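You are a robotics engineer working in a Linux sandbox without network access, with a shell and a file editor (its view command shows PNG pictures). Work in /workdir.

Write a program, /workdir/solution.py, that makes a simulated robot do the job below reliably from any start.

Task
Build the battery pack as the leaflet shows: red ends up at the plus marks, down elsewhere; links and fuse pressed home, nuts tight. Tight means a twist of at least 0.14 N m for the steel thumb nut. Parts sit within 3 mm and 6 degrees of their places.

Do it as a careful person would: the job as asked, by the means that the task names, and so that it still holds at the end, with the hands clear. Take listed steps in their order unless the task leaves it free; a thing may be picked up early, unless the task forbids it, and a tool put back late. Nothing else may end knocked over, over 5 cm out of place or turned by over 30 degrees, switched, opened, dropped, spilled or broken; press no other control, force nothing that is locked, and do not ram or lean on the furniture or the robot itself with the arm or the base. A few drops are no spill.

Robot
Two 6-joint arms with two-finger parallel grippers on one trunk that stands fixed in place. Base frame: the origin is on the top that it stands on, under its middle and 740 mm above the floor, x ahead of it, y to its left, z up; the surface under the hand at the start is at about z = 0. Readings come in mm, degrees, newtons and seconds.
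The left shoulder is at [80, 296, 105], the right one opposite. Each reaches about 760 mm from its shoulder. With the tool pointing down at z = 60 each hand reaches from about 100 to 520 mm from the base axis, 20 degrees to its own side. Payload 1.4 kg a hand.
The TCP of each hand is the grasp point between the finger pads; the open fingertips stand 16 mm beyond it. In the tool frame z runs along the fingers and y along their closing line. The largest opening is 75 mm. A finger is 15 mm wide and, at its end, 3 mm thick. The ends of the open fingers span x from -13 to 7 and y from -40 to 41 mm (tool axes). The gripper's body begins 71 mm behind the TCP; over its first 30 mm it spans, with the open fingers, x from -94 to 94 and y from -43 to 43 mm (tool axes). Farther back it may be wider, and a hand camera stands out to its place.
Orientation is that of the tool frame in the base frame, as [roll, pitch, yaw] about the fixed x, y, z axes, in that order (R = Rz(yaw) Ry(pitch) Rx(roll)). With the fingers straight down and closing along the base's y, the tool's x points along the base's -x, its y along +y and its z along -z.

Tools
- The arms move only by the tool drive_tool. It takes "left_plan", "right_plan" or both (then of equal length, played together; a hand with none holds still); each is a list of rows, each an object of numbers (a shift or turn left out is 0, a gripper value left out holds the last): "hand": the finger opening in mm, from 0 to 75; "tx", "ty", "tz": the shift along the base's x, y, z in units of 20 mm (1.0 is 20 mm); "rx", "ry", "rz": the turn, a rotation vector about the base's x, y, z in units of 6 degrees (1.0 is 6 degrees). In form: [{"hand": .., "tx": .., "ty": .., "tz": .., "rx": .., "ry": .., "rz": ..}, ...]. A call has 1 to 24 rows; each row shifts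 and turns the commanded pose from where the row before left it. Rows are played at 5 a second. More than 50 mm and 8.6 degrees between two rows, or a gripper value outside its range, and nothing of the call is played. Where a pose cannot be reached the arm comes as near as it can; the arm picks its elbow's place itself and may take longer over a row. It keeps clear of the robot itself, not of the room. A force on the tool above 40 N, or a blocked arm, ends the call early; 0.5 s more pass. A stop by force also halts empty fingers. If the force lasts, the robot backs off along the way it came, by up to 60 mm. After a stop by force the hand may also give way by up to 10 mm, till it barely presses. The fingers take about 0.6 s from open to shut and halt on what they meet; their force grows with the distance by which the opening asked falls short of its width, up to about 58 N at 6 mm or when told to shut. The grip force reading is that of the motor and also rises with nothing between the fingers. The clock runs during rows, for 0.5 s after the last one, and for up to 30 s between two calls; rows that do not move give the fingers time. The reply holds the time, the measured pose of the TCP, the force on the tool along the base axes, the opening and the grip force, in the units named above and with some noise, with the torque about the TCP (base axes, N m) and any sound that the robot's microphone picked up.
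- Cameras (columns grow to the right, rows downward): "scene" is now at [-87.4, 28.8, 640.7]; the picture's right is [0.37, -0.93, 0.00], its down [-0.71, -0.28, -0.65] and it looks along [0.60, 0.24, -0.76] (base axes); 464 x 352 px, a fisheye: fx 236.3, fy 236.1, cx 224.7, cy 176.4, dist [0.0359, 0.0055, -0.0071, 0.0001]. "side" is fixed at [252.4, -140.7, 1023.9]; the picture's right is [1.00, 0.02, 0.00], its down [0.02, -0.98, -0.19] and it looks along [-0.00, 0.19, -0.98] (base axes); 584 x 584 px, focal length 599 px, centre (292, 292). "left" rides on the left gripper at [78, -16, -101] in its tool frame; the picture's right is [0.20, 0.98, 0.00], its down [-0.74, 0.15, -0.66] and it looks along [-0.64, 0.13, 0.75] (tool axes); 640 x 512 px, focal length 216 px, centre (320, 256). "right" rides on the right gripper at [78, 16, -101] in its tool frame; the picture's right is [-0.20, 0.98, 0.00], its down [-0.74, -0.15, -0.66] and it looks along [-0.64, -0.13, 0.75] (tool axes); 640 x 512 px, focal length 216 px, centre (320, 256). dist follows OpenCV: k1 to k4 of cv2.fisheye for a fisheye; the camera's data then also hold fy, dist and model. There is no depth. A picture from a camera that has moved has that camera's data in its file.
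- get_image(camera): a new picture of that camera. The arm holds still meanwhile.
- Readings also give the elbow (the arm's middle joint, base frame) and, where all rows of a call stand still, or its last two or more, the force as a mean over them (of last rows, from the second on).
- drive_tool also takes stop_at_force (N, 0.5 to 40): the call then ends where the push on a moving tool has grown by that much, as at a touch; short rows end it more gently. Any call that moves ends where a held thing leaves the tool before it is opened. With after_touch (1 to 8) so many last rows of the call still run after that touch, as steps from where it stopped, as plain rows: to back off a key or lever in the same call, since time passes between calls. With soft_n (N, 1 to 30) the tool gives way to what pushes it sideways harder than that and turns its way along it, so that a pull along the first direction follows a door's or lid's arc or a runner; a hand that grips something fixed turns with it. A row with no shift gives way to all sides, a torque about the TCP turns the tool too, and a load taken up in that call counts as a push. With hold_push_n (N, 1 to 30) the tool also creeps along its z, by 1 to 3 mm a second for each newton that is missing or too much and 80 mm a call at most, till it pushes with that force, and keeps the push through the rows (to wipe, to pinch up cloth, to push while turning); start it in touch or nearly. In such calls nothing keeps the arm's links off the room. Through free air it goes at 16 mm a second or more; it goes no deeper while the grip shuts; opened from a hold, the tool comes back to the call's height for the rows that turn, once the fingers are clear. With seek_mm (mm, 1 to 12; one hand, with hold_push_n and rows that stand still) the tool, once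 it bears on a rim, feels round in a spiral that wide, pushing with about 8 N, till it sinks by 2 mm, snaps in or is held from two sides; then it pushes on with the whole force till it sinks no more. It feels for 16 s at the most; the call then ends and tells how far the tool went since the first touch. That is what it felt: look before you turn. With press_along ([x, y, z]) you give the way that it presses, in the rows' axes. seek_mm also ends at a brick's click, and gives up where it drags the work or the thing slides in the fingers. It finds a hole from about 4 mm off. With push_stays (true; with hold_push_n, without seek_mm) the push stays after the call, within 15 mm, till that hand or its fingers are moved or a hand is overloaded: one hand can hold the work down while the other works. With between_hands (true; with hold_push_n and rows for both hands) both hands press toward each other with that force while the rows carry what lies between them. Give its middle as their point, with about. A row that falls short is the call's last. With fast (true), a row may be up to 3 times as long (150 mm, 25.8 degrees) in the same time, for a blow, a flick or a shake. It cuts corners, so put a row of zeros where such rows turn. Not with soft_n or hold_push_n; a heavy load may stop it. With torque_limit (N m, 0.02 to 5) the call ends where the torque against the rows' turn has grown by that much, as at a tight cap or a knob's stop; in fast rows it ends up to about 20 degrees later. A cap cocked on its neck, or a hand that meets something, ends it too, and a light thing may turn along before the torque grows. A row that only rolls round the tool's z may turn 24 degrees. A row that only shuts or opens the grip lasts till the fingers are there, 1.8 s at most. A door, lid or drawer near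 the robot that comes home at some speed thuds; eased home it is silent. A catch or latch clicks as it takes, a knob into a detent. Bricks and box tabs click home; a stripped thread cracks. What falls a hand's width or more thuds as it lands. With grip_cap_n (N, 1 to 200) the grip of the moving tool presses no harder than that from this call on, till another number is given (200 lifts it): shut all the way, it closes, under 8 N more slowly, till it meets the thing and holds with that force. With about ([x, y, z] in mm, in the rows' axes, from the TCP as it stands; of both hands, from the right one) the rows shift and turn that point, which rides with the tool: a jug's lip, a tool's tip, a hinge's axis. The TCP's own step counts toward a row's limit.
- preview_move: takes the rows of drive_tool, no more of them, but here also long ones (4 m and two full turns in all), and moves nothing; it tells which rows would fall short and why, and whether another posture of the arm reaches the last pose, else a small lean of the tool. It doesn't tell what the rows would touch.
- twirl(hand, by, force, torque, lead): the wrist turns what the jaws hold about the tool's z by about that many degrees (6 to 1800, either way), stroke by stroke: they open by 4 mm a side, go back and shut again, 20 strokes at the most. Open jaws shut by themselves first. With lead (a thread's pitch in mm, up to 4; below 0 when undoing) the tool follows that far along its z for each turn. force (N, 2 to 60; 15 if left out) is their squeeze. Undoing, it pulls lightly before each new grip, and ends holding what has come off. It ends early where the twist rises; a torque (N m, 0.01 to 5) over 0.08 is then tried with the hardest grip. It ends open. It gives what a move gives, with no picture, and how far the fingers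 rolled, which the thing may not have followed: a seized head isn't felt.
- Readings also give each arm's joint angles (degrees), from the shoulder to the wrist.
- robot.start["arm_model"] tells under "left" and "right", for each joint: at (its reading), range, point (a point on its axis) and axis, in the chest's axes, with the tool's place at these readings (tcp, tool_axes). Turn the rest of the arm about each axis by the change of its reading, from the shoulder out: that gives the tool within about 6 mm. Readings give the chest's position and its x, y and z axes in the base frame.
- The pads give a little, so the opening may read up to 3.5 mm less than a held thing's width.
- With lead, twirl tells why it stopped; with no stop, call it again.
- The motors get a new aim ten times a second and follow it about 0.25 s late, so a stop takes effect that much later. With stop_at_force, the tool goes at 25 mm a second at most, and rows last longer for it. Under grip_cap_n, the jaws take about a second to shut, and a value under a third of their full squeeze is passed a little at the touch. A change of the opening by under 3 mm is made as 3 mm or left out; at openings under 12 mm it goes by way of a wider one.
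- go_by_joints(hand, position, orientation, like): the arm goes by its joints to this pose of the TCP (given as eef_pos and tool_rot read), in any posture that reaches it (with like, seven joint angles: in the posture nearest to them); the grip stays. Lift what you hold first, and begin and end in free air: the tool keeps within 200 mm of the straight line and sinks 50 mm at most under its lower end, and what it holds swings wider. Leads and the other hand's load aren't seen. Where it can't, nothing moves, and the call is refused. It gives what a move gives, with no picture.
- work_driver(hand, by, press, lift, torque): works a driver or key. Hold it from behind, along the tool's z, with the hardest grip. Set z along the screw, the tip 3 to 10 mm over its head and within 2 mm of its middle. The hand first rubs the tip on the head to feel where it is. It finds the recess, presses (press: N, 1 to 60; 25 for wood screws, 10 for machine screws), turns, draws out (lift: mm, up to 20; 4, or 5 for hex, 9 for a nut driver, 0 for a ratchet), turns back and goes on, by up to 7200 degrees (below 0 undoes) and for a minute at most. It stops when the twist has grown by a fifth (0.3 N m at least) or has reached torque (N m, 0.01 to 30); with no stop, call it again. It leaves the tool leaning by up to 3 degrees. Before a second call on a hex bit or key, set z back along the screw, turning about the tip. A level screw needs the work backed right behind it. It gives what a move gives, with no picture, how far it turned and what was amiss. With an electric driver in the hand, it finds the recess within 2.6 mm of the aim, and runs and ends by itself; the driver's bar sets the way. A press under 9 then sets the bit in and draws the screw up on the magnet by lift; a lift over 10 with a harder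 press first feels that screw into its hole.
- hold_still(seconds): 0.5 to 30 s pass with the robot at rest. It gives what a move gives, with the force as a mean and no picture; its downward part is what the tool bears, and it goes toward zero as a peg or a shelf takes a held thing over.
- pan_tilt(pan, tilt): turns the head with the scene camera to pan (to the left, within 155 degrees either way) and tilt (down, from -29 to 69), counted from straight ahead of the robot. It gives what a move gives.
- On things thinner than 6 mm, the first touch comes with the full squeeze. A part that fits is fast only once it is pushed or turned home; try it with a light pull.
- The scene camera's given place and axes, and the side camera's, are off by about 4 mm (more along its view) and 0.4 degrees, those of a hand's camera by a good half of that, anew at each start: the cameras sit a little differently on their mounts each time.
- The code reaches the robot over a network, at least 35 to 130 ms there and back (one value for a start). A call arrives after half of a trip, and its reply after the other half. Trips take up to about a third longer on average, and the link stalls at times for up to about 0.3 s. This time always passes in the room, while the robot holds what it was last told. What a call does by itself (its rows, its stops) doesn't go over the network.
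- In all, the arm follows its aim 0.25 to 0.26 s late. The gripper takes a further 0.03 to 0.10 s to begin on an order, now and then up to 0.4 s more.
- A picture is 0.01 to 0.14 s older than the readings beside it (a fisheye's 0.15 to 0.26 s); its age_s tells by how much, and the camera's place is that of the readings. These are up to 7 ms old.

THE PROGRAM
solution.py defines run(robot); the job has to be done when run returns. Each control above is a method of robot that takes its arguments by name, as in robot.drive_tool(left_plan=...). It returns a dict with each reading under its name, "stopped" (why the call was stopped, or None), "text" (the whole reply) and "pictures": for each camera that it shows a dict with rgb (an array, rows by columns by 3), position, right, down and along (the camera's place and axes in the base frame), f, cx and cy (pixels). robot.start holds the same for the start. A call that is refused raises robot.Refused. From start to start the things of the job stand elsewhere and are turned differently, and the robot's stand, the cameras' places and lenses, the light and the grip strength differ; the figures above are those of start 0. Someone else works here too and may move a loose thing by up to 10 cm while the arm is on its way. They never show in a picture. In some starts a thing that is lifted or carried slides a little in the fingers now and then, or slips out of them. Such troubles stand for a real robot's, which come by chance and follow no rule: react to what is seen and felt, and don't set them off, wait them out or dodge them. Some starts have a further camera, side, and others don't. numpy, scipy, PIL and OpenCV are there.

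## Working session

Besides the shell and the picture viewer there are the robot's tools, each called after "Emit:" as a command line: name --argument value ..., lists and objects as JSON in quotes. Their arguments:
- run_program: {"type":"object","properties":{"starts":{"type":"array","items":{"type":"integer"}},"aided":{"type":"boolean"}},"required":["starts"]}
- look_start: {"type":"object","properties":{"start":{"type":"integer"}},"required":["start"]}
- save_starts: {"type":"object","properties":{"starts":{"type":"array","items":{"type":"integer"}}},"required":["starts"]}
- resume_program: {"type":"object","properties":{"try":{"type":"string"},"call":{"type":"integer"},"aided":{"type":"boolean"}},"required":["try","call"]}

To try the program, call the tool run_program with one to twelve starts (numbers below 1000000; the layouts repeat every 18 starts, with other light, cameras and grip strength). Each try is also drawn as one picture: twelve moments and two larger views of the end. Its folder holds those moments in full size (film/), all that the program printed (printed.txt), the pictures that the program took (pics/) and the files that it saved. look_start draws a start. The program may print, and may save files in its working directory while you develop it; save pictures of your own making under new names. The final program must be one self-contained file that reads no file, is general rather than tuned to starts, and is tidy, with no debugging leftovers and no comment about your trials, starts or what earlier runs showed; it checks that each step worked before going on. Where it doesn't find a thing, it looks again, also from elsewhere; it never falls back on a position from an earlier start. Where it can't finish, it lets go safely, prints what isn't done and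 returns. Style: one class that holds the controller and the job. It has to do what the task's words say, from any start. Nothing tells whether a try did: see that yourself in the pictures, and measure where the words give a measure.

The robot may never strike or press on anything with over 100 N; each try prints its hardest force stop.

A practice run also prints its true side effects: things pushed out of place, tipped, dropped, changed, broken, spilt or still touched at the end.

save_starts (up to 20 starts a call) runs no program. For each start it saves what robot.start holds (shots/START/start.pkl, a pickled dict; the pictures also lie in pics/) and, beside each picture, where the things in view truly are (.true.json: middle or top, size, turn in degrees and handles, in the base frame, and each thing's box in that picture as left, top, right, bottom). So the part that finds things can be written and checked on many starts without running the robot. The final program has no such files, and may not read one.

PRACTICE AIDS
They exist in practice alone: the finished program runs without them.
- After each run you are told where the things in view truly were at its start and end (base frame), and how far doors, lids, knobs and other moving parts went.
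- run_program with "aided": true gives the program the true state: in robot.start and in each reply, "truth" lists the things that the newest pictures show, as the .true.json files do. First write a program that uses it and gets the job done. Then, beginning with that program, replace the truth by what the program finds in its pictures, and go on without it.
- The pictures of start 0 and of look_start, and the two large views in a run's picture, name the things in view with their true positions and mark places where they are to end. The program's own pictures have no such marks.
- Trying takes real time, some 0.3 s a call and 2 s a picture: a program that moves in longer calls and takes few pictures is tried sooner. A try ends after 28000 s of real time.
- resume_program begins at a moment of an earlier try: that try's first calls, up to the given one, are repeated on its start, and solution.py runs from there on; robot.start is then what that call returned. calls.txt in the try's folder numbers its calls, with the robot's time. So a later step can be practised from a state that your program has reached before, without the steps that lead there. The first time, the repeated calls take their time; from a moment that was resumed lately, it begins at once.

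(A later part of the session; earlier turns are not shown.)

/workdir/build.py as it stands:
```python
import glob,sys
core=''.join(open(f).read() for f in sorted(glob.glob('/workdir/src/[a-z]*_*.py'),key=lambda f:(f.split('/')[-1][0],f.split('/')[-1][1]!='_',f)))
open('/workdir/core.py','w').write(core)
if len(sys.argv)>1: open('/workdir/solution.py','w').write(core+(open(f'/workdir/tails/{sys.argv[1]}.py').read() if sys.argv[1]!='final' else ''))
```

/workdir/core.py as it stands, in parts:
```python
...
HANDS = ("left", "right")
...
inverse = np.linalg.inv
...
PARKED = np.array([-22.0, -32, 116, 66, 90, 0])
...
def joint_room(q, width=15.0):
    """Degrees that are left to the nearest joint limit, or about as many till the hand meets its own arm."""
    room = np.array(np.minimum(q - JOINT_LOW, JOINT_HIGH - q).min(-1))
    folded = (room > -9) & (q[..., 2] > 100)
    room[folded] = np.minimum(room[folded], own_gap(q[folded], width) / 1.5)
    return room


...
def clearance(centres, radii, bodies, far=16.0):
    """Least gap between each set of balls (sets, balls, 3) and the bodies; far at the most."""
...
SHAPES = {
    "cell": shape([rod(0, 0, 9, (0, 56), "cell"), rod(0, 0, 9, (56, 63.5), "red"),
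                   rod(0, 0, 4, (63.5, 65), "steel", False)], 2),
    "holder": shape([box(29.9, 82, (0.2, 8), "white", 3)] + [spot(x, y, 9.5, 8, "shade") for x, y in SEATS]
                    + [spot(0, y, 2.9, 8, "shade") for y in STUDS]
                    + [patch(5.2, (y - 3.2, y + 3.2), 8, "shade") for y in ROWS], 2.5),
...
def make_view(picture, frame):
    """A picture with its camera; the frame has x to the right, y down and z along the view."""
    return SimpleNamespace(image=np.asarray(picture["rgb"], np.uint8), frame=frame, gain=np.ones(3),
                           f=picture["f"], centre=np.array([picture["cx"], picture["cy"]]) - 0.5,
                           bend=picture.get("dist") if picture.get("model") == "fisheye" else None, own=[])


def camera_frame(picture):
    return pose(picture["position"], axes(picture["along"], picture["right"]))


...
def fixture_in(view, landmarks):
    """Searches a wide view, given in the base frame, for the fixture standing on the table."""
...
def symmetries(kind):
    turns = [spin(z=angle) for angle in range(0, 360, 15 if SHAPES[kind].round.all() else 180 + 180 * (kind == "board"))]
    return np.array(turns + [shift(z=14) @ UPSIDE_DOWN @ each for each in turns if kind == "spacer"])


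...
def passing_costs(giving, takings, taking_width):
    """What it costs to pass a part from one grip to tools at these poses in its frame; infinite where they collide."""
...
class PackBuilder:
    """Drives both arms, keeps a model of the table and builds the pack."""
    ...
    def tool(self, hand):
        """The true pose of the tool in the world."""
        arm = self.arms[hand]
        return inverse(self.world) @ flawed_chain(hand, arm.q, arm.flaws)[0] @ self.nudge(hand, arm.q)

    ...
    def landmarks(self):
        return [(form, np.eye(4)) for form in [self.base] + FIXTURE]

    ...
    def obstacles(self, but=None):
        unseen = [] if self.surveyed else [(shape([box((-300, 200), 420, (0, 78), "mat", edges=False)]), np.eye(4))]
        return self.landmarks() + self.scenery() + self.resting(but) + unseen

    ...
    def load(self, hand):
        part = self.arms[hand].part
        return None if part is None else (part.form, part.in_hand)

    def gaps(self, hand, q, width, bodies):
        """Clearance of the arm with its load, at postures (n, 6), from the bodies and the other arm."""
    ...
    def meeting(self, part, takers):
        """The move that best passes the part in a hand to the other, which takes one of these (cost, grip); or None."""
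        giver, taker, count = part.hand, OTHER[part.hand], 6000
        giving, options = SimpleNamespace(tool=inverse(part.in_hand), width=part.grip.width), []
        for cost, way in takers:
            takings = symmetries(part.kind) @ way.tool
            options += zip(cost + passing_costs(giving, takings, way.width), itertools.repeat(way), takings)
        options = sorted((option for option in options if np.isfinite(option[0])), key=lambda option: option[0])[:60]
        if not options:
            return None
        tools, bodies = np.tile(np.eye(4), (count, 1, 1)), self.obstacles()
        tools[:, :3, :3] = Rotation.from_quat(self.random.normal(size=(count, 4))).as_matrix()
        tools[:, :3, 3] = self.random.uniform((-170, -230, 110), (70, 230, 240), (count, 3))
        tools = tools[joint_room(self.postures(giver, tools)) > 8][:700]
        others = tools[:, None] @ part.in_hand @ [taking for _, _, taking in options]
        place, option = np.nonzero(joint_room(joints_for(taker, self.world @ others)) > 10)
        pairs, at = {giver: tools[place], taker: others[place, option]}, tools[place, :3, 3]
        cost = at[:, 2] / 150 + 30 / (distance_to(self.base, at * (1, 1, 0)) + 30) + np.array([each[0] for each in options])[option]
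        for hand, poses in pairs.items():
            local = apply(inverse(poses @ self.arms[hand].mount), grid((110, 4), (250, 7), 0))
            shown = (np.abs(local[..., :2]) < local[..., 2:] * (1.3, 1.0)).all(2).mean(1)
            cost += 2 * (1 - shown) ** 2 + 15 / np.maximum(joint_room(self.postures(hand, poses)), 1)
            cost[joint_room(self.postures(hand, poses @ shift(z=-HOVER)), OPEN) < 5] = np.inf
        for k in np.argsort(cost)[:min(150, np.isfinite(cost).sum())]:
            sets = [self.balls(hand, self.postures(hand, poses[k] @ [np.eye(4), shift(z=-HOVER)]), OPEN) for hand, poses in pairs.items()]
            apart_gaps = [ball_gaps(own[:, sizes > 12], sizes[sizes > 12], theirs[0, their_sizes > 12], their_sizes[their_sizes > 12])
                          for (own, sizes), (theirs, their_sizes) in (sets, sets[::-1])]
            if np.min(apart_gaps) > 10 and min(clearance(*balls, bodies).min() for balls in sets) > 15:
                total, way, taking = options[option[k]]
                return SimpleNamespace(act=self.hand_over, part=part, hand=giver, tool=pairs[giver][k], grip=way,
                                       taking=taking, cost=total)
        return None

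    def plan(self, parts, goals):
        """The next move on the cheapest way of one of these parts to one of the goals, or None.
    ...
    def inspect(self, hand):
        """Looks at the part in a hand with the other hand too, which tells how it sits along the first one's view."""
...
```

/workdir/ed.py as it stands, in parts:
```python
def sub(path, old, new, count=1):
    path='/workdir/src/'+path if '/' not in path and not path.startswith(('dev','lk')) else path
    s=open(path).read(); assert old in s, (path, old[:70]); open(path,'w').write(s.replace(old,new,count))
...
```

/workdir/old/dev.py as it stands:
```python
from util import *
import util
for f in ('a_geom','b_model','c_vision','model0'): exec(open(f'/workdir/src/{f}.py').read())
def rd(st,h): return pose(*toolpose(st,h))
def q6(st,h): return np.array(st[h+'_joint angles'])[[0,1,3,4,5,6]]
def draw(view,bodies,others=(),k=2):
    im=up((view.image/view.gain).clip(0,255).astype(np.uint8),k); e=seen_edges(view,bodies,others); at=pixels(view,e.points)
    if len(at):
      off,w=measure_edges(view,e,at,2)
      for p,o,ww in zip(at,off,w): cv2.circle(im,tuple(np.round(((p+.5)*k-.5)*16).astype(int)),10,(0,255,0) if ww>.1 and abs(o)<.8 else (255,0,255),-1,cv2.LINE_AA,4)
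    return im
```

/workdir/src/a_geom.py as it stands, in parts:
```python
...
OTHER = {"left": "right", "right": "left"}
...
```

```bash
cd /workdir && awk '/== call 432/,/== call 463/' runs/023_start14/out.txt | grep "^  look" | cut -c1-100; C=130 Z=2 python lk.py 023_start14 145 147 148 153
```

```text
  look 145 l sure 0.94/79 [-0.1 -1.1 -0.1 0.0 0.1 0.1] tcp [118.4 136.7 53.0]
  look 146 l sure 0.84/86 [-0.5 -0.2 -0.2 0.1 0.0 -0.0] tcp [116.9 137.7 35.1]
  look 147 l sure 0.76/69 [0.2 0.2 0.7 0.0 0.0 0.0] tcp [116.4 137.7 18.2]
  look 148 l sure 0.81/68 [-0.0 -0.9 0.4 -0.1 -0.1 0.1] tcp [117.0 136.8 18.9]
  look 149 l sure 0.95/56 [-0.3 -1.7 0.0 0.2 0.0 0.2] tcp [141.2 166.2 88.2]
  look 150 l sure 0.84/169 [-0.2 -0.3 -0.4 0.2 -0.0 -0.0] tcp [128.7 165.2 90.7]
  look 151 l sure 0.74/335 [-0.2 -0.7 -0.6 0.1 0.0 -0.1] tcp [107.5 176.9 63.6]
  look 152 l sure 0.94/78 [-0.5 0.3 -0.1 -0.0 0.1 -0.1] tcp [111.8 138.2 59.6]
  look 153 l sure 0.95/77 [0.0 -1.2 0.1 0.0 -0.0 0.1] tcp [113.5 138.3 42.8]
  look 154 l sure 0.99/62 [0.1 -1.4 0.5 0.1 0.1 0.2] tcp [136.0 164.3 63.8]
  look 155 l sure 0.86/146 [-0.9 -0.2 -0.4 0.1 -0.1 -0.1] tcp [123.1 166.2 65.4]
  look 156 l sure 0.75/242 [1.0 -0.3 0.1 0.0 0.0 0.2] tcp [111.4 167.3 55.3]
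```

View /workdir/v/tmp.png

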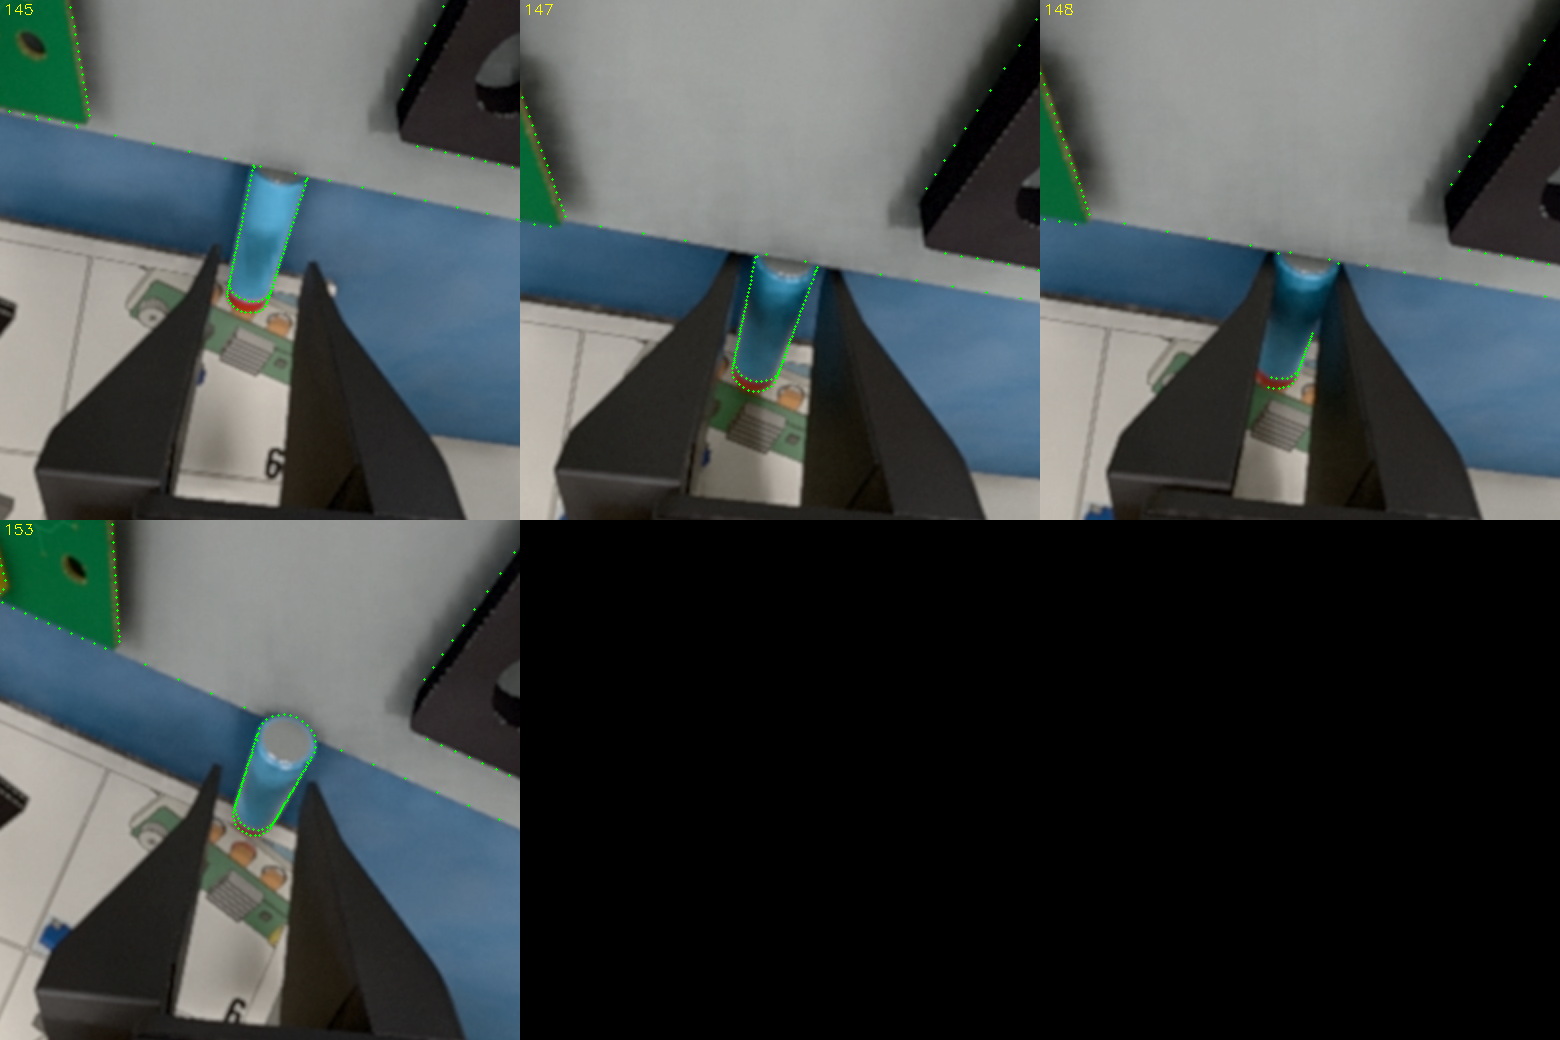

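```bash
cd /workdir && awk '/== call 351/,/== call 379/' runs/023_start39/out.txt | grep -v "^  look.* sure" | cut -c1-150 | tail -16; echo; awk '/== call 532/,/== call 600/' runs/023_start40/out.txt | grep -v "^  look.* sure\|settle" | cut -c1-160
```

```text
   sight cell OK e0.52/80 o0.50 moved [0.3 -0.2 0.1] 0.2deg ERR [0.3 -0.3 0.5]
   settle 1 [1.2 -2.4 -1.2] -> [-0.7 0.4 -0.7] 0.2deg
   settle 2 [-7.3 -16.0 2.8] -> [0.7 0.4 0.5] 0.2deg
   sight cell OK e0.53/79 o0.52 moved [-0.0 -0.0 -0.2] 0.0deg ERR [0.3 -0.4 0.2]
   settle 2 [-4.6 -12.9 3.3] -> [-0.0 0.2 0.4] 0.2deg
   sight cell OK e0.63/80 o0.58 moved [0.1 -0.1 -0.1] 0.1deg ERR [0.4 -0.4 0.2]
   drive 365 {} 0.0 1.2s went [0.1 0.5 0.0] F [2.4 0.3 0.0] w17.0 g54
   drive 366 {} 27.0 1.0s went [-0.2 0.0 1.1] F [-2.1 0.5 1.1] w27.0 g0
   load e0.57/84 o0.60 slip [0.2 0.0 0.1 -0.0 0.4 0.0] w17.0 at [23.6 104.9 223.9] z [3.7 57.1] yaw 174.9 ERR [0.7 -0.7 -0.8]
== call 370 t=481 cell 2 cpu 72
 plan 0.1s ('right', 'fit_in', 'tilt', 20, '[-19.3 11.7 77.6]', 'cost 0.2', False)
   [371 drive_tool] heard: thud
   [371 drive_tool] stopped in row 7 (right hand): the held thing left the tool; the commanded pose is now the measured one
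Trying anew: the cell is not in the right hand.
 detect 3 views 1s ce[37 91 20]0.70t
== call 379 t=500 cell 2 cpu 74

== call 532 t=680 link 4 cpu 84
 plan 1.7s ('right', 'pick', 'tilt', 0, '[-2.3 -292.0 17.5]', 'cost 4.7', 'w48')
   sight link OK e0.89/85 o0.77 moved [-0.1 -0.3 0.0] 0.0deg ERR [-0.4 -0.4 0.1]
   sight link OK e0.86/87 o0.80 moved [0.2 0.0 0.0] 0.0deg ERR [-0.3 -0.3 0.1]
   sight link OK e0.92/88 o0.83 moved [-0.1 -0.2 0.0] 0.2deg ERR [-0.3 -0.5 0.1]
   drive 546 {} 0.0 1.7s went [1.2 0.2 0.9] F [0.5 0.1 0.2] w46.9 g55
   load e0.92/64 o0.81 slip [-0.3 -0.0 -0.2 0.0 -0.3 -0.0] w46.9 at [-1.2 -292.4 10.9] z [0.2 -0.2] yaw 15.4 ERR [-0.2 -0.4 0.0]
   load e0.86/63 o0.78 slip [0.0 -0.0 0.0 0.0 -0.1 -0.0] w46.9 at [-2.7 -291.3 41.9] z [0.1 -0.3] yaw 15.6 ERR [0.3 -0.3 0.0]
== call 549 t=702 link 4 cpu 86
 plan 0.2s ('right', 'put_down', 'tilt', 5, '[-190.0 -60.0 17.8]', 'cost inf', False)
   load e0.86/64 o0.80 slip [-0.0 0.0 -0.0 0.0 -0.0 -0.0] w46.9 at [-189.0 -59.0 47.7] z [2.2 4.4] yaw 150.0 ERR [0.1 0.1 -0.2]
   load e0.85/64 o0.81 slip [-0.0 0.0 -0.0 0.0 -0.0 -0.0] w46.9 at [-189.3 -59.5 14.4] z [2.5 4.6] yaw 150.0 ERR [0.8 0.6 -0.5]
   drive 558 {} 56.6 1.0s went [0.5 -0.3 -0.3] F [-0.2 0.4 1.8] w56.8 g0
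Trying anew: the link did not stay as it was put.
 detect 3 views 1s li[-189 -59 10]0.82
== call 565 t=725 link 4 cpu 88
 plan 0.2s ('left', 'pick', 'tilt', 10, '[-188.5 -57.9 18.1]', 'cost 4.7', 'w48')
   sight link OK e0.83/89 o0.74 moved [-0.4 -0.3 0.0] 0.0deg 
   sight link OK e0.82/91 o0.78 moved [0.0 0.0 0.0] 0.0deg 
   sight link OK e0.77/91 o0.77 moved [0.0 -0.3 0.0] 0.3deg 
   drive 584 {} 0.0 1.5s went [-0.2 -0.4 0.1] F [-0.3 1.6 0.9] w46.7 g55
   load e0.85/69 o0.78 slip [0.1 0.0 0.1 0.0 0.0 -0.0] w46.7 at [-189.2 -59.7 10.0] z [0.0 -0.1] yaw -29.9 ERR [-0.2 -0.7 0.1]
   load e0.85/69 o0.77 slip [0.0 -0.0 0.0 -0.0 -0.0 0.0] w46.7 at [-189.2 -59.1 39.1] z [-0.0 0.1] yaw -30.0 ERR [-0.2 -1.1 -0.8]
== call 587 t=755 link 4 cpu 89
 plan 0.2s ('left', 'put_down', 'tilt', 5, '[-170.0 90.0 18.7]', 'cost inf', False)
   load e0.81/67 o0.78 slip [0.0 -0.0 0.0 -0.0 0.0 0.0] w46.7 at [-172.4 90.0 45.8] z [-2.8 4.8] yaw 29.2 ERR [0.5 -0.9 -0.1]
   load e0.88/69 o0.82 slip [0.0 -0.0 0.0 -0.0 0.0 0.0] w46.7 at [-170.1 90.5 16.3] z [-2.5 4.5] yaw 30.4 ERR [-0.2 -0.4 0.4]
   drive 593 {} 56.6 1.4s went [-0.2 -0.3 0.4] F [0.6 -0.7 0.4] w56.8 g0
Trying anew: the link did not stay as it was put.
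 detect 3 views 1s li[-171 92 10]0.82t
== call 600 t=773 link 4 cpu 92
```

```bash
cd /workdir && cat > ck.py <<'E'
"""ck(run,call) -> PackBuilder from a checkpoint (offline, no robot)"""
from core import *
import core,pickle,time,sys
def ck(run,call):
    b=PackBuilder.__new__(PackBuilder); vars(b).update(pickle.load(open(f'/workdir/runs/{run}/ck/{call}.pkl','rb'))); b.relays={}
    for p in b.parts: p.form=SHAPES[p.kind]
    return b
def todo(b):
    for s in b.stages:
        g=[g for g in s.goals if g.part is None]
        if g:
            parts=[p for p in b.parts if p.kind==s.kind and p.place is None]
            return [p for p in parts if p.hand] or parts,g
def desc(m): return None if m is None else (m.hand,m.act.__name__,m.tool[:3,3].round(1),round(float(m.cost),2))
np.set_printoptions(precision=2,suppress=True,linewidth=170)
E
cat > /tmp/a.py <<'E'
import sys; sys.path.insert(0,'/workdir')
from ck import *
b=ck('023_start40',549); parts,goals=todo(b); part=parts[0]
om=PackBuilder.meeting
def meeting(self,part,takers):
    giving=SimpleNamespace(tool=inverse(part.in_hand), width=part.grip.width)
    for cost,way in takers:
        t=symmetries(part.kind)@way.tool
        print(round(cost,2),way.width,way.number,passing_costs(giving,t,way.width),passing_costs(part.grip,t,way.width),(inverse(giving.tool)@t)[:,2,2])
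    return om(self,part,takers)
PackBuilder.meeting=meeting
print(desc(b.plan(parts,goals)))
E
python /tmp/a.py
```

```text
1.43 12.8 81 [2.46 2.46] [2.46 2.46] [-0.98 -0.98]
1.46 47.6 37 [inf inf] [inf inf] [-0.98 -0.99]
1.7 12.8 80 [2.46 2.46] [2.46 2.46] [-0.94 -0.94]
1.74 47.6 36 [inf inf] [inf inf] [-0.94 -0.94]
('right', 'put_down', array([-190. ,  -60. ,   17.8]), inf)
```

```bash
cd /workdir && cat > /tmp/a.py <<'E'
import sys; sys.path.insert(0,'/workdir')
from ck import *
import inspect,textwrap
b=ck('023_start40',549); parts,goals=todo(b); part=parts[0]
src=textwrap.dedent(inspect.getsource(PackBuilder.meeting))
src=src.replace("    for k in np.argsort(cost)[:min","    print(len(tools),len(options),len(cost),np.isfinite(cost).sum())\n    for k in np.argsort(cost)[:min")
src=src.replace("        if np.min(apart_gaps)","        print('  ',at[k],np.min(apart_gaps),[clearance(*balls, bodies).min() for balls in sets])\n        if np.min(apart_gaps)")
ns={}; exec(src,vars(core),ns); PackBuilder.meeting=ns['meeting']
for _ in range(4): print(desc(b.plan(parts,goals)))
E
python /tmp/a.py | head -40
```

```text
566 4 5 3
   [-159.91   39.75  233.28] 102.97491919279278 [np.float64(16.0), np.float64(12.94855939354295)]
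   [-72.51 -21.31 180.7 ] 102.97493473372526 [np.float64(16.0), np.float64(0.49168756255166723)]
   [ 65.19  21.82 218.59] 102.97490358780735 [np.float64(16.0), np.float64(-7.540790127199422)]
('right', 'put_down', array([-190. ,  -60. ,   17.8]), inf)
584 4 11 8
   [-74.26  24.95 162.84] 106.98037189475247 [np.float64(16.0), np.float64(16.0)]
('right', 'hand_over', array([-74.3,  24.9, 162.8]), 3.89)
588 4 7 3
   [-156.57  -20.2   230.48] 106.98039124684485 [np.float64(16.0), np.float64(16.0)]
('right', 'hand_over', array([-156.6,  -20.2,  230.5]), 3.89)
566 4 3 2
   [ 21.68 172.04 202.39] 102.97488582650303 [np.float64(8.057338568283235), np.float64(-17.181353688630622)]
   [ -1.09  20.83 213.04] 102.97489513851707 [np.float64(16.0), np.float64(-8.235966713079325)]
('right', 'put_down', array([-190. ,  -60. ,   17.8]), inf)
```

```bash
cd /workdir && cat > /tmp/x.py <<'E'
import sys; sys.path.insert(0,'/workdir')
from ed import *
sub('e3_plan','''        giver, taker, count = part.hand, OTHER[part.hand], 6000
''','''        giver, taker = part.hand, OTHER[part.hand]
''')
sub('e3_plan','''        tools, bodies = np.tile(np.eye(4), (count, 1, 1)), self.obstacles()
''','''        count = 360000 // max(len(options), 5)
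        tools, bodies = np.tile(np.eye(4), (count, 1, 1)), self.obstacles()
''')
sub('e3_plan','''> 8][:700]''','''> 8]''')
E
cat ed.py; python /tmp/x.py; ls runs/023_start43 runs/023_start43/pics; cat runs/023_start43/calls.txt; grep -n "def fixture_in" -A42 src/c_vision.py; grep -n "PARKED" src/a_geom.py src/b*.py
```

```text
def sub(path, old, new, count=1):
    path='/workdir/src/'+path if '/' not in path and not path.startswith(('dev','lk')) else path
    s=open(path).read(); assert old in s, (path, old[:70]); open(path,'w').write(s.replace(old,new,count))
def cut(path, a, b, new):
    """replace from the start of a up to the start of b"""
    path='/workdir/src/'+path if '/' not in path and not path.startswith(('dev','lk')) else path
    s=open(path).read(); i=s.index(a); j=len(s) if b is None else s.index(b,i+1); open(path,'w').write(s[:i]+new+s[j:])
runs/023_start43:
calls.txt
ck
film
film.png
looks.pkl
out.txt
pics
printed.txt
solution.py

runs/023_start43/pics:
000_left.json
000_left.png
000_right.json
000_right.png
000_scene.json
000_scene.png
000_side.json
000_side.png
002_scene.json
002_scene.png
1 1.3 s pan_tilt
2 1.4 s get_image
3 5.0 s drive_tool
260:def fixture_in(view, landmarks):
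261-    """Searches a wide view, given in the base frame, for the fixture standing on the table."""
262-    frame, table = shift(320), [(TABLE, shift(320))]
263-    for steps, blur in ((grid((120, 21), (270, 46), 0, 0, 0, (8, 5)), 2.5), (grid((10, 7), (10, 7), 0, 0, 0, (3, 7)), 1.5)):
264-        frame = best_shift(view, [(form, frame) for form, _ in landmarks], table, frame, steps, blur)
265-    bodies = [(form, frame) for form, _ in landmarks]
266-    balance(view, seen_edges(view, bodies, table))
267-    found = align([view], bodies, table, frame, doubt(8, 8, 6, 0.5, 0.5, 3), (3, 2, 2))
268-    found.frame = pose(found.frame[:3, 3] * (1, 1, 0), axes(UP, found.frame[:3, 0]))
269-    return found
270-
271-
272-def register(view, tool, mount, riders, landmarks, others, cover):
273-    """The pose of a hand's tool at which the landmarks lie where its camera's view shows them."""
274-    riders = [(form, inverse(tool) @ frame) for form, frame in riders]
275-
276-    def put(frame):
277-        view.frame, view.own = frame @ mount, [(form, frame @ place) for form, place in riders]
278-        return frame
279-
280-    def undo(frame, apparent):
281-        return put(frame @ inverse(apparent) @ frame)
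282-
283-    spread = np.sqrt(np.diag(cover))
284-    blur = spread[:3].max() + 4 * spread[3:].max()
285-    gain = view.gain
286-    for search in (True,) if blur > 6 else (False, True):
287-        now = put(tool)
288-        if search:
289-            now = undo(now, best_shift(view, landmarks, others, now, grid(0, 0, 0, (10, 17), (10, 17), (7.5, 7)), 4))
290-            now = undo(now, best_shift(view, landmarks, others, now, grid((8, 5), (8, 5), (10, 3), *[(2, 3)] * 3), 3))
291-        balance(view, seen_edges(view, landmarks, others))
292-        found = align([view], landmarks, others, now, doubt(10, 4) if search else 3 * cover,
293-                      (8, 6, 4, 3, 2, 2) if search else (5, 3, 2) if blur > 2.5 else (3, 2))
294-        found.frame = undo(now, found.frame)
295-        miss = twist(inverse(tool) @ found.frame)
296-        found.sure = found.score > 0.5 and found.count > 50 and miss @ np.linalg.solve(cover, miss) < 120
297-        if found.sure:
298-            return found
299-        view.gain = gain
300-        if found.count < 120:
301-            break
302-    return SimpleNamespace(frame=put(tool), cover=cover, sure=False, score=found.score, count=found.count)
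src/a_geom.py:145:PARKED = np.array([-22.0, -32, 116, 66, 90, 0])Traceback (most recent call last):
  File "/tmp/x.py", line 3, in <module>
    sub('e3_plan','''        giver, taker, count = part.hand, OTHER[part.hand], 6000
    ~~~^^^^^^^^^^^^^^^^^^^^^^^^^^^^^^^^^^^^^^^^^^^^^^^^^^^^^^^^^^^^^^^^^^^^^^^^^^^^^
    ''','''        giver, taker = part.hand, OTHER[part.hand]
    ^^^^^^^^^^^^^^^^^^^^^^^^^^^^^^^^^^^^^^^^^^^^^^^^^^^^^^^^^
    ''')
    ^^^^
  File "/workdir/ed.py", line 3, in sub
    s=open(path).read(); assert old in s, (path, old[:70]); open(path,'w').write(s.replace(old,new,count))
      ~~~~^^^^^^
FileNotFoundError: [Errno 2] No such file or directory: '/workdir/src/e3_plan'
```

```bash
cd /workdir && cat > ed.py <<'E'
import glob
def _p(path):
    if '/' in path: return path
    if path.startswith(('dev','lk')): return '/workdir/'+path
    return glob.glob('/workdir/src/'+path.replace('.py','')+'*.py')[0]
def sub(path, old, new, count=1):
    path=_p(path); s=open(path).read(); assert old in s, (path, old[:70]); open(path,'w').write(s.replace(old,new,count))
def cut(path, a, b, new):
    """replace from the start of a up to the start of b"""
    path=_p(path); s=open(path).read(); i=s.index(a); j=len(s) if b is None else s.index(b,i+1); open(path,'w').write(s[:i]+new+s[j:])
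E
python /tmp/x.py; cat dry.py | head -60; cat runs/023_start43/pics/002_scene.json | head -c 600; cat runs/023_start43/printed.txt | head -c 600
```

```text
"""dry run without physics/pictures: checks control flow, plans and routes. python dry.py n.."""
from dev import *
import core,sys
class Dry:
    def __init__(s,b): s.b=b; s.T={h:b.arms[h].read.copy() for h in HANDS}; s.w={h:75. for h in HANDS}; s.t=0; s.grip=0; s.frame=None; s.calls=0
    def reply(s,text='',stopped=None):
        r=dict(text=text,stopped=stopped,time=s.t); s.calls+=1
        for h in HANDS: r.update({h+'_eef_pos':s.T[h][:3,3].tolist(),h+'_tool_rot':Rotation.from_matrix(s.T[h][:3,:3]).as_euler('xyz',degrees=True).tolist(),h+'_width':s.w[h],h+'_ft_force':[0,0,0],h+'_torque':[0,0,0],h+'_finger_force':0})
        return r
    def drive_tool(s,left_plan=None,right_plan=None,**k):
        text=''
        for h,plan in zip(HANDS,(left_plan,right_plan)):
            if not plan: continue
            assert 1<=len(plan)<=24
            for r in plan:
                d=np.array([r.get(a,0) for a in('tx','ty','tz','rx','ry','rz')])*np.repeat([20,6],3); assert np.linalg.norm(d[:3])<=50 and np.linalg.norm(d[3:])<=8.6
                s.T[h]=pose(s.T[h][:3,3]+d[:3],turn(d[3:])@s.T[h][:3,:3]); s.t+=.2
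                if 'hand' in r: assert 0<=r['hand']<=75; s.w[h]=r['hand'] or s.grip-1
            if 'hold_push_n' in k and 'seek_mm' not in k and s.b.arms[h].part:
                s.T[h][:3,3]+=np.array(k['press_along'])*s.b.load_miss(h,s.frame)[2]; text='heard: snap'*(s.b.arms[h].part.kind in LATCHED)
        s.turn=getattr(s,'turn',0)+('torque_limit' in k)*len(left_plan or right_plan)*7.5; s.t+=.6; stop='the torque grew' if 'torque_limit' in k and s.turn>2600 else None
        if stop and k['torque_limit']>.2: s.turn=0
        return s.reply(text,stop)
    def twirl(s,**k): return s.reply('','tight')
def look(self,hand):
    t=self.tool(hand); self.robot.t+=.3; return SimpleNamespace(hand=hand,tool=t,own=self.hand_bodies(hand),frame=t@self.arms[hand].mount,sure=True)
PackBuilder.look=look
core.refit=lambda kind,frame,*a: SimpleNamespace(frame=frame,count=50,merit=.9,score=.9,cover=doubt(.1,.1),good=True,far=False)
_ci=PackBuilder.close_in; _fi=PackBuilder.fit_in
def close_in(self,hand,part,grip,*a): self.robot.grip=grip.width; return _ci(self,hand,part,grip,*a)
def fit_in(self,m): self.robot.frame=m.goal.frame; return _fi(self,m)
PackBuilder.close_in=close_in; PackBuilder.fit_in=fit_in
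class Skip(Exception): pass
def find_again(self,part): raise Skip()
PackBuilder.find_again=find_again
if __name__=='__main__':
  for n in map(int,sys.argv[1:]):
    b=loaded(n); b.views=b.fingers=None; b.parts,b.leaflet=pickle.load(open(f'v/parts{n}.pkl','rb')); b.robot=Dry(b); t=time.time()
    for p in b.parts: p.regrips=0; p.form=SHAPES[p.kind]
    for h in HANDS: b.arms[h].nudge=None; b.robot.T[h]=chain(h,PARKED)[0]
    b.note(b.robot.reply()); stages=b.leaflet_steps()
    for st in stages:
        b.stages=[st]
        if os.environ.get('K') and st.kind not in os.environ['K']:
            for g,p in zip(st.goals,[p for p in b.parts if p.kind==st.kind and p.place is None]): p.frame=g.frame; p.place=g; g.part=p
            continue
        try: b.assemble()
        except Skip:
            for g in st.goals:
                if g.part is None:
                    p=next(p for p in b.parts if p.kind==st.kind and p.place is None); p.frame=g.frame; p.place=g; g.part=p; p.hand=None
            for h in HANDS: b.arms[h].part=None
    print(n,'sim %.0f calls %d cpu %.0f'%(b.robot.t,b.robot.calls,time.time()-t))
{"position": [-92.7, -0.0, 627.5], "right": [-0.0008, -1.0, 0.0], "down": [-0.866, 0.0007, -0.5], "along": [0.5, -0.0004, -0.866], "f": 236.3, "cx": 224.7, "cy": 176.4, "fy": 236.1, "dist": [0.0359, 0.0055, -0.0071, 0.0001], "model": "fisheye", "age_s": 0.23}CRASH   File "solution.py", line 1627, in travel
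    stops = [arm.q] + self.route(hand, goal, widest)
                      ~~~~~~~~~~^^^^^^^^^^^^^^^^^^^^
  File "solution.py", line 1618, in route
    raise Setback("no clear way for the %s hand" % hand)
<run_path>.Setback: no clear way for the right hand

calls 3 pics 1 sim 5 cpu 2 wait 4
```

Emit:
save_starts --starts '[43]'

```text
shots/43: start.pkl, pics/000_scene.true.json, pics/000_right.true.json, pics/000_left.true.json, pics/000_side.true.json
```

```bash
cd /workdir && python build.py all >/dev/null; cat > /tmp/a.py <<'E'
import sys; sys.path.insert(0,'/workdir')
from ck import *
import json
from PIL import Image
start=pickle.load(open('shots/43/start.pkl','rb'))
b=PackBuilder(SimpleNamespace(start=start))
pic=json.load(open('runs/023_start43/pics/002_scene.json')); pic['rgb']=np.array(Image.open('runs/023_start43/pics/002_scene.png').convert('RGB'))
f=fixture_in(make_view(pic,camera_frame(pic)),b.landmarks()); print(f.score,f.frame)
b.world=f.frame
for h in HANDS:
    a=b.arms[h]; print(h,a.q,a.read[:3,3],joint_room(a.q,75))
    for body in b.obstacles():
        g=b.gaps(h,np.array([a.q,PARKED]),75,[body])
        if g.min()<14: print('   ',body[0].least,body[0].most,g)
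E
sleep 5; python /tmp/a.py
```

```text
0.7518477353847217 [[   1.      0.      0.    287.46]
 [  -0.      1.      0.   -105.4 ]
 [   0.     -0.      1.      0.  ]
 [   0.      0.      0.      1.  ]]
left [ 0.47 -9.45 73.38 87.36 89.92  0.59] [307.8 297.3 294.7] -0.3618259180736345
    [ 52. 268. 335.] [420. 600. 520.] [-29.92  16.  ]
right [ 0.24 24.79 72.76 82.46 89.6   0.44] [ 397.8 -297.1  131.1] 4.544982035149204
    [   0. -215.    0.] [  6. 215. 320.] [-33.41  16.  ]
```

```bash
cd /workdir && sort -k3 -n /tmp/mem.txt | tail -3; tail -2 /tmp/mem.txt; free -m; ps aux | grep -c "[p]ython"; df -h /workdir | tail -1; du -sh runs; tail -3 runs/023_start37/printed.txt
```

```text
08:25:53 Mem: 3984 325 3488 13 399 3659
08:26:13 Mem: 3984 326 3487 13 399 3658
08:26:33 Mem: 3984 332 3463 13 417 3652
08:26:13 Mem: 3984 326 3487 13 399 3658
08:26:33 Mem: 3984 332 3463 13 417 3652
               total        used        free      shared  buff/cache   available
Mem:            3984         332        3463          13         417        3652
Swap:              0           0           0
1
/dev/vda        252G  3.1G   79G   4% /
1.6G	runs
calls 1148 pics 319 sim 1593 cpu 214 wait 3043
```

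```bash
cd /workdir && grep -h "standing" runs/023_start*/out.txt | awk '{k=$2; $1="";$2=""; a[k]=a[k] "\n" $0} END{for(k in a) print k a[k]}' | sed 's/ERR.*//' | awk 'NF>1{printf "%s;",$0; next}{print "\n"$0}' | sed 's/deg//g; s/  */ /g' | cut -c1-2600; cat src/b2_things.py | sed -n '1,200p' | grep -n "FITS" -B3 -A14 | tail -32
```

```text
spacer
 e0.77/51 o0.30 [0.1 -0.1 0.2] 0.0 ; e0.77/49 o0.25 [0.1 -0.0 0.0] 0.0 ; e0.77/50 o0.49 [0.1 0.1 -0.1] 0.1 ; e0.22/20 o0.07 BAD [0.0 -0.0 0.3] 0.0 ; e0.93/50 o0.71 [-0.0 0.1 0.3] 0.1 ; e0.86/45 o0.47 [0.1 -0.0 0.2] 0.1 ;
nut
 e0.87/80 o0.85 FAR [-0.1 -0.1 1.0] 1.4; e0.84/88 o0.72 [0.0 0.0 0.1] 0.0; e0.78/83 o0.96 [-0.0 -0.1 -0.2] 0.1; e0.74/83 o0.97 [-0.2 -0.1 -0.3] 0.2;
board
 e0.85/171 o0.77 [-0.1 -0.1 0.2] 0.2 ; e0.90/172 o0.60 [0.0 0.0 0.1] 0.4 ; e0.83/177 o0.62 [0.0 -0.1 -0.2] 0.1 ;
cell
 e0.91/88 o0.87 [0.0 0.1 -0.0] 0.2 ; e0.91/87 o0.86 [-0.0 -0.1 0.1] 0.3 ; e0.92/86 o0.81 [0.1 0.0 0.2] 0.2 ; e0.85/88 o0.79 [-0.1 -0.0 -0.0] 0.3 ; e0.76/53 o0.35 [0.0 -0.0 -0.0] 0.3 ; e0.91/37 o0.17 [-0.1 0.0 -0.1] 0.2 ; e0.54/26 o0.24 FAR [0.1 -0.0 -0.8] 0.1 ; e0.93/91 o0.86 [0.0 0.0 -0.2] 0.2 ; e0.82/76 o0.78 [-0.0 0.0 -0.2] 0.3 ; e0.94/91 o0.84 [0.0 0.1 -0.1] 0.3 ; e0.89/95 o0.86 [-0.1 0.0 -0.0] 0.2 ; e0.80/59 o0.42 [-0.0 0.0 -0.0] 0.2 ; e0.84/39 o0.15 [-0.2 0.0 -0.0] 0.3 ; e0.86/39 o0.24 [0.0 -0.0 -0.1] 0.1 ; e0.57/52 o0.35 [0.1 -0.1 -0.0] 0.4 ; e0.93/91 o0.87 [-0.0 -0.0 -0.1] 0.1 ; e0.92/95 o0.84 [-0.1 -0.0 -0.2] 0.2 ; e0.87/85 o0.88 [-0.0 -0.1 0.2] 0.2 ; e0.81/93 o0.86 [-0.0 0.1 0.1] 0.4 ; e0.79/54 o0.34 [0.0 -0.0 -0.0] 0.3 ; e0.63/60 o0.36 [0.0 -0.0 -0.0] 0.1 ; e0.72/34 o0.17 [-0.0 -0.0 0.0] 0.2 ; e0.55/29 o0.32 [0.1 -0.1 -0.0] 0.2 ; e0.94/95 o0.89 [0.0 -0.1 0.0] 0.2 ; e0.90/97 o0.87 [-0.0 0.0 -0.0] 0.2 ; e0.92/94 o0.87 [-0.0 0.0 -0.1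] 0.1 ; e0.90/89 o0.86 [0.1 -0.1 0.1] 0.3 ; e0.76/58 o0.41 [-0.0 0.0 0.0] 0.2 ; e0.80/73 o0.34 [0.0 -0.0 0.0] 0.2 ; e0.57/31 o0.35 [0.1 -0.1 -0.1] 0.4 ; e0.36/25 o0.12 BAD [-0.0 -0.0 -0.0] 0.2 ; e0.89/92 o0.87 [-0.1 0.1 -0.0] 0.2 ; e0.89/96 o0.88 [0.0 0.1 -0.1] 0.3 ; e0.90/89 o0.80 [-0.0 0.0 -0.2] 0.3 ; e0.93/86 o0.85 [-0.0 -0.0 -0.2] 0.1 ; e0.80/54 o0.35 [0.0 -0.0 -0.0] 0.2 ; e0.56/62 o0.37 [-0.0 0.0 -0.0] 0.1 ; e0.66/36 o0.18 [-0.0 0.0 -0.0] 0.1 ; e0.53/28 o0.32 FAR [0.0 -0.0 -1.2] 0.4 ; e0.90/95 o0.88 [-0.0 -0.0 -0.1] 0.1 ; e0.93/93 o0.88 [-0.0 0.0 -0.1] 0.2 ; e0.90/92 o0.82 [-0.0 0.0 -0.1] 0.1 ; e0.93/90 o0.88 [0.1 -0.1 -0.0] 0.3 ; e0.80/53 o0.33 [-0.0 -0.0 -0.0] 0.1 ; e0.60/62 o0.35 [-0.1 0.0 -0.0] 0.2 ; e0.76/54 o0.42 [0.0 0.0 0.0] 0.2 ; e0.57/26 o0.23 FAR [-0.1 -0.0 -0.9] 0.4 ; e0.91/94 o0.86 [0.0 0.1 0.1] 0.2 ; e0.86/93 o0.86 [0.0 0.0 0.0] 0.2 ; e0.91/92 o0.85 [-0.0 0.0 -0.1] 0.1 ; e0.89/86 o0.82 [0.0 0.0 -0.0] 0.1 ; e0.63/58 o0.40 [-0.0 0.1 0.0] 0.3 ; e0.46/30 o0.17 BAD [0.0 -0.0 -0.0] 0.2 ; e0.52/29 o0.22 [-0.1 0.0 -0.0] 0.2 ;
link
 e0.79/79 o0.95 [0.1 -0.0 0.3] 0.1 ; e0.57/70 o0.90 [0.0 0.1 0.4] 0.2 ; e0.68/85 o0.93 FAR [-0.0 0.2 1.5] 0.9 ; e0.69/60 o0.88 [0.0 0.0 -0.0] 0.0 ; e0.80/87 o0.96 [0.1 0.0 0.4] 0.1 ; e0.79/78 o0.92 FAR [-0.0 0.1 1.5] 0.9 ; e0.76/87 o0.95 [0.0 0.0 0.1] 0.2 ; e0.66/64 o0.95 [0.0 -0.0 -0.0] 0.1 ; e0.84/70 o0.96 FAR [0.1 0.0 1.7] 0.3 ; e0.78/75 o0.96 FAR [-0.0 0.3 1.3] 1.1 ; e0.68/71 o0.94 [0.0 -0.2 0.3] 0.1 ; e0.71/72 o0.95 [0.0 0.0 0.2] 0.1 ; e0.73/81 o0.91 [0.0 0.3 0.4] 0.2 ; e0.63/88 o0.94 [0.0 0.2 -0.0] 0.4 ;
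holder
 e0.91/372 o0.69 [0.1 -0.1 0.4] 0.2 ; e0.96/372 o0.48 [0.1 0.1 0.2] 0.2 ; e0.95/369 o0.84 [0.1 0.0 0.1] 0.0 ; e0.97/363 o0.61 [0.1 -0.0 0.2] 0.1 ; e0.87/356 o0.61 [0.3 -0.1 0.1] 0.1 ;
55-                   box(8.2, 0.5, (-7, 0), "steel", edges=False)], 1)}
56-# How a kind goes into its place: from what height it comes straight down, at what height above its place it
57-# meets the rim, how far below that it is surely inside, the pushes that seat it, and how far the tool may lean.
58:FITS = {kind: SimpleNamespace(rise=rise, entry=entry, bite=bite, pushes=pushes, lean=lean)
59-        for kind, rise, entry, bite, pushes, lean in (
60-    ("cell", 72, 9.8, 1.8, (12, 20, 28), 36), ("holder", 40, 30.5, 1.8, (10, 18, 26), 36),
61-    ("link", 28, 7.5, 1.8, (21, 30, 30), 26), ("spacer", 32, 22.5, 1.8, (5, 12), 46), ("board", 24, 8.5, 1.8, (6, 12), 36),
62-    ("nut", 16, 6.9, 1.1, (5,), 16), ("fuse", 24, 7.2, 1.8, (21, 30, 30), 26))}
63-PITCH, SNUG, TIGHT = 0.8, 0.15, 0.22
64-NEEDED = {"cell": 8, "holder": 1, "link": 4, "spacer": 2, "board": 1, "nut": 2, "fuse": 1}
65-
66-
67-# ---------------------------------------------------------------- the gripper
68-
69-TIP, FINGER_FRONT, OPEN = 16.0, 7.0, 74.0
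70-
71-
72-def finger_back(z):
```

```bash
cd /workdir && sort -k4 -n /tmp/mem.txt | tail -2; sed -n '1,259p' src/c_vision.py | grep -n "^def \|^[A-Z_]* =" ; grep -n "def classify" -A32 src/c_vision.py src/b_model.py | cut -d- -f3- | head -60
```

```text
07:28:30 Mem: 3984 1779 1971 13 454 2204
07:29:30 Mem: 3984 1797 1968 13 439 2187
5:GAMMA = 2.2
6:VIVID = [CODE[name] for name in ("red", "cell", "orange", "green", "yellow", "fuse")]
9:def colour_table():
24:COLOUR_TABLE = colour_table()
27:def classify(colours):
32:def make_view(picture, frame):
39:def camera_frame(picture):
43:def fisheye_radius(view, angle):
47:def pixels(view, points):
58:def rays_of(view, places):
69:def on_level(view, places, height):
75:def in_picture(view, places, border=3):
80:def sample(image, places):
87:def body_edges(form, frame, eye):
106:def seen_edges(view, bodies, others):
133:def edge_strength(image, view, edges, at, gap):
143:def measure_edges(view, edges, at, span):
182:def steady_gain(gain, earlier):
188:def balance(view, edges):
197:def edge_slopes(view, edges, points, frame):
205:def align(views, bodies, others, frame, cover, spans, start=None, worth=np.inf):
241:def best_shift(view, bodies, others, frame, steps, blur):
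255:def grid(*ranges):
src/c_vision.py:27:def classify(colours):
    steps = np.clip(colours / 4, 0, 63).astype(int)
    return COLOUR_TABLE[steps[..., 0], steps[..., 1], steps[..., 2]]


def make_view(picture, frame):
    """A picture with its camera; the frame has x to the right, y down and z along the view."""
    return SimpleNamespace(image=np.asarray(picture["rgb"], np.uint8), frame=frame, gain=np.ones(3),
                           f=picture["f"], centre=np.array([picture["cx"], picture["cy"]]) - 0.5,
                           bend=picture.get("dist") if picture.get("model") == "fisheye" else None, own=[])


def camera_frame(picture):
    return pose(picture["position"], axes(picture["along"], picture["right"]))


def fisheye_radius(view, angle):
    return angle * (1 + sum(k * angle ** (2 * i + 2) for i, k in enumerate(view.bend)))


def pixels(view, points):
    """Pixel places of world points; far outside the picture for what lies behind."""
    local = (points - view.frame[:3, 3]) @ view.frame[:3, :3]
    if view.bend is None:
        scale = 1 / np.maximum(local[..., 2], 1e-3)
    else:
        off = np.maximum(np.hypot(local[..., 0], local[..., 1]), 1e-6)
        scale = fisheye_radius(view, np.arctan2(off, local[..., 2])) / off
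    return view.centre + view.f * local[..., :2] * scale[..., None]


def rays_of(view, places):
    flat = (np.asarray(places, float) - view.centre) / view.f
```

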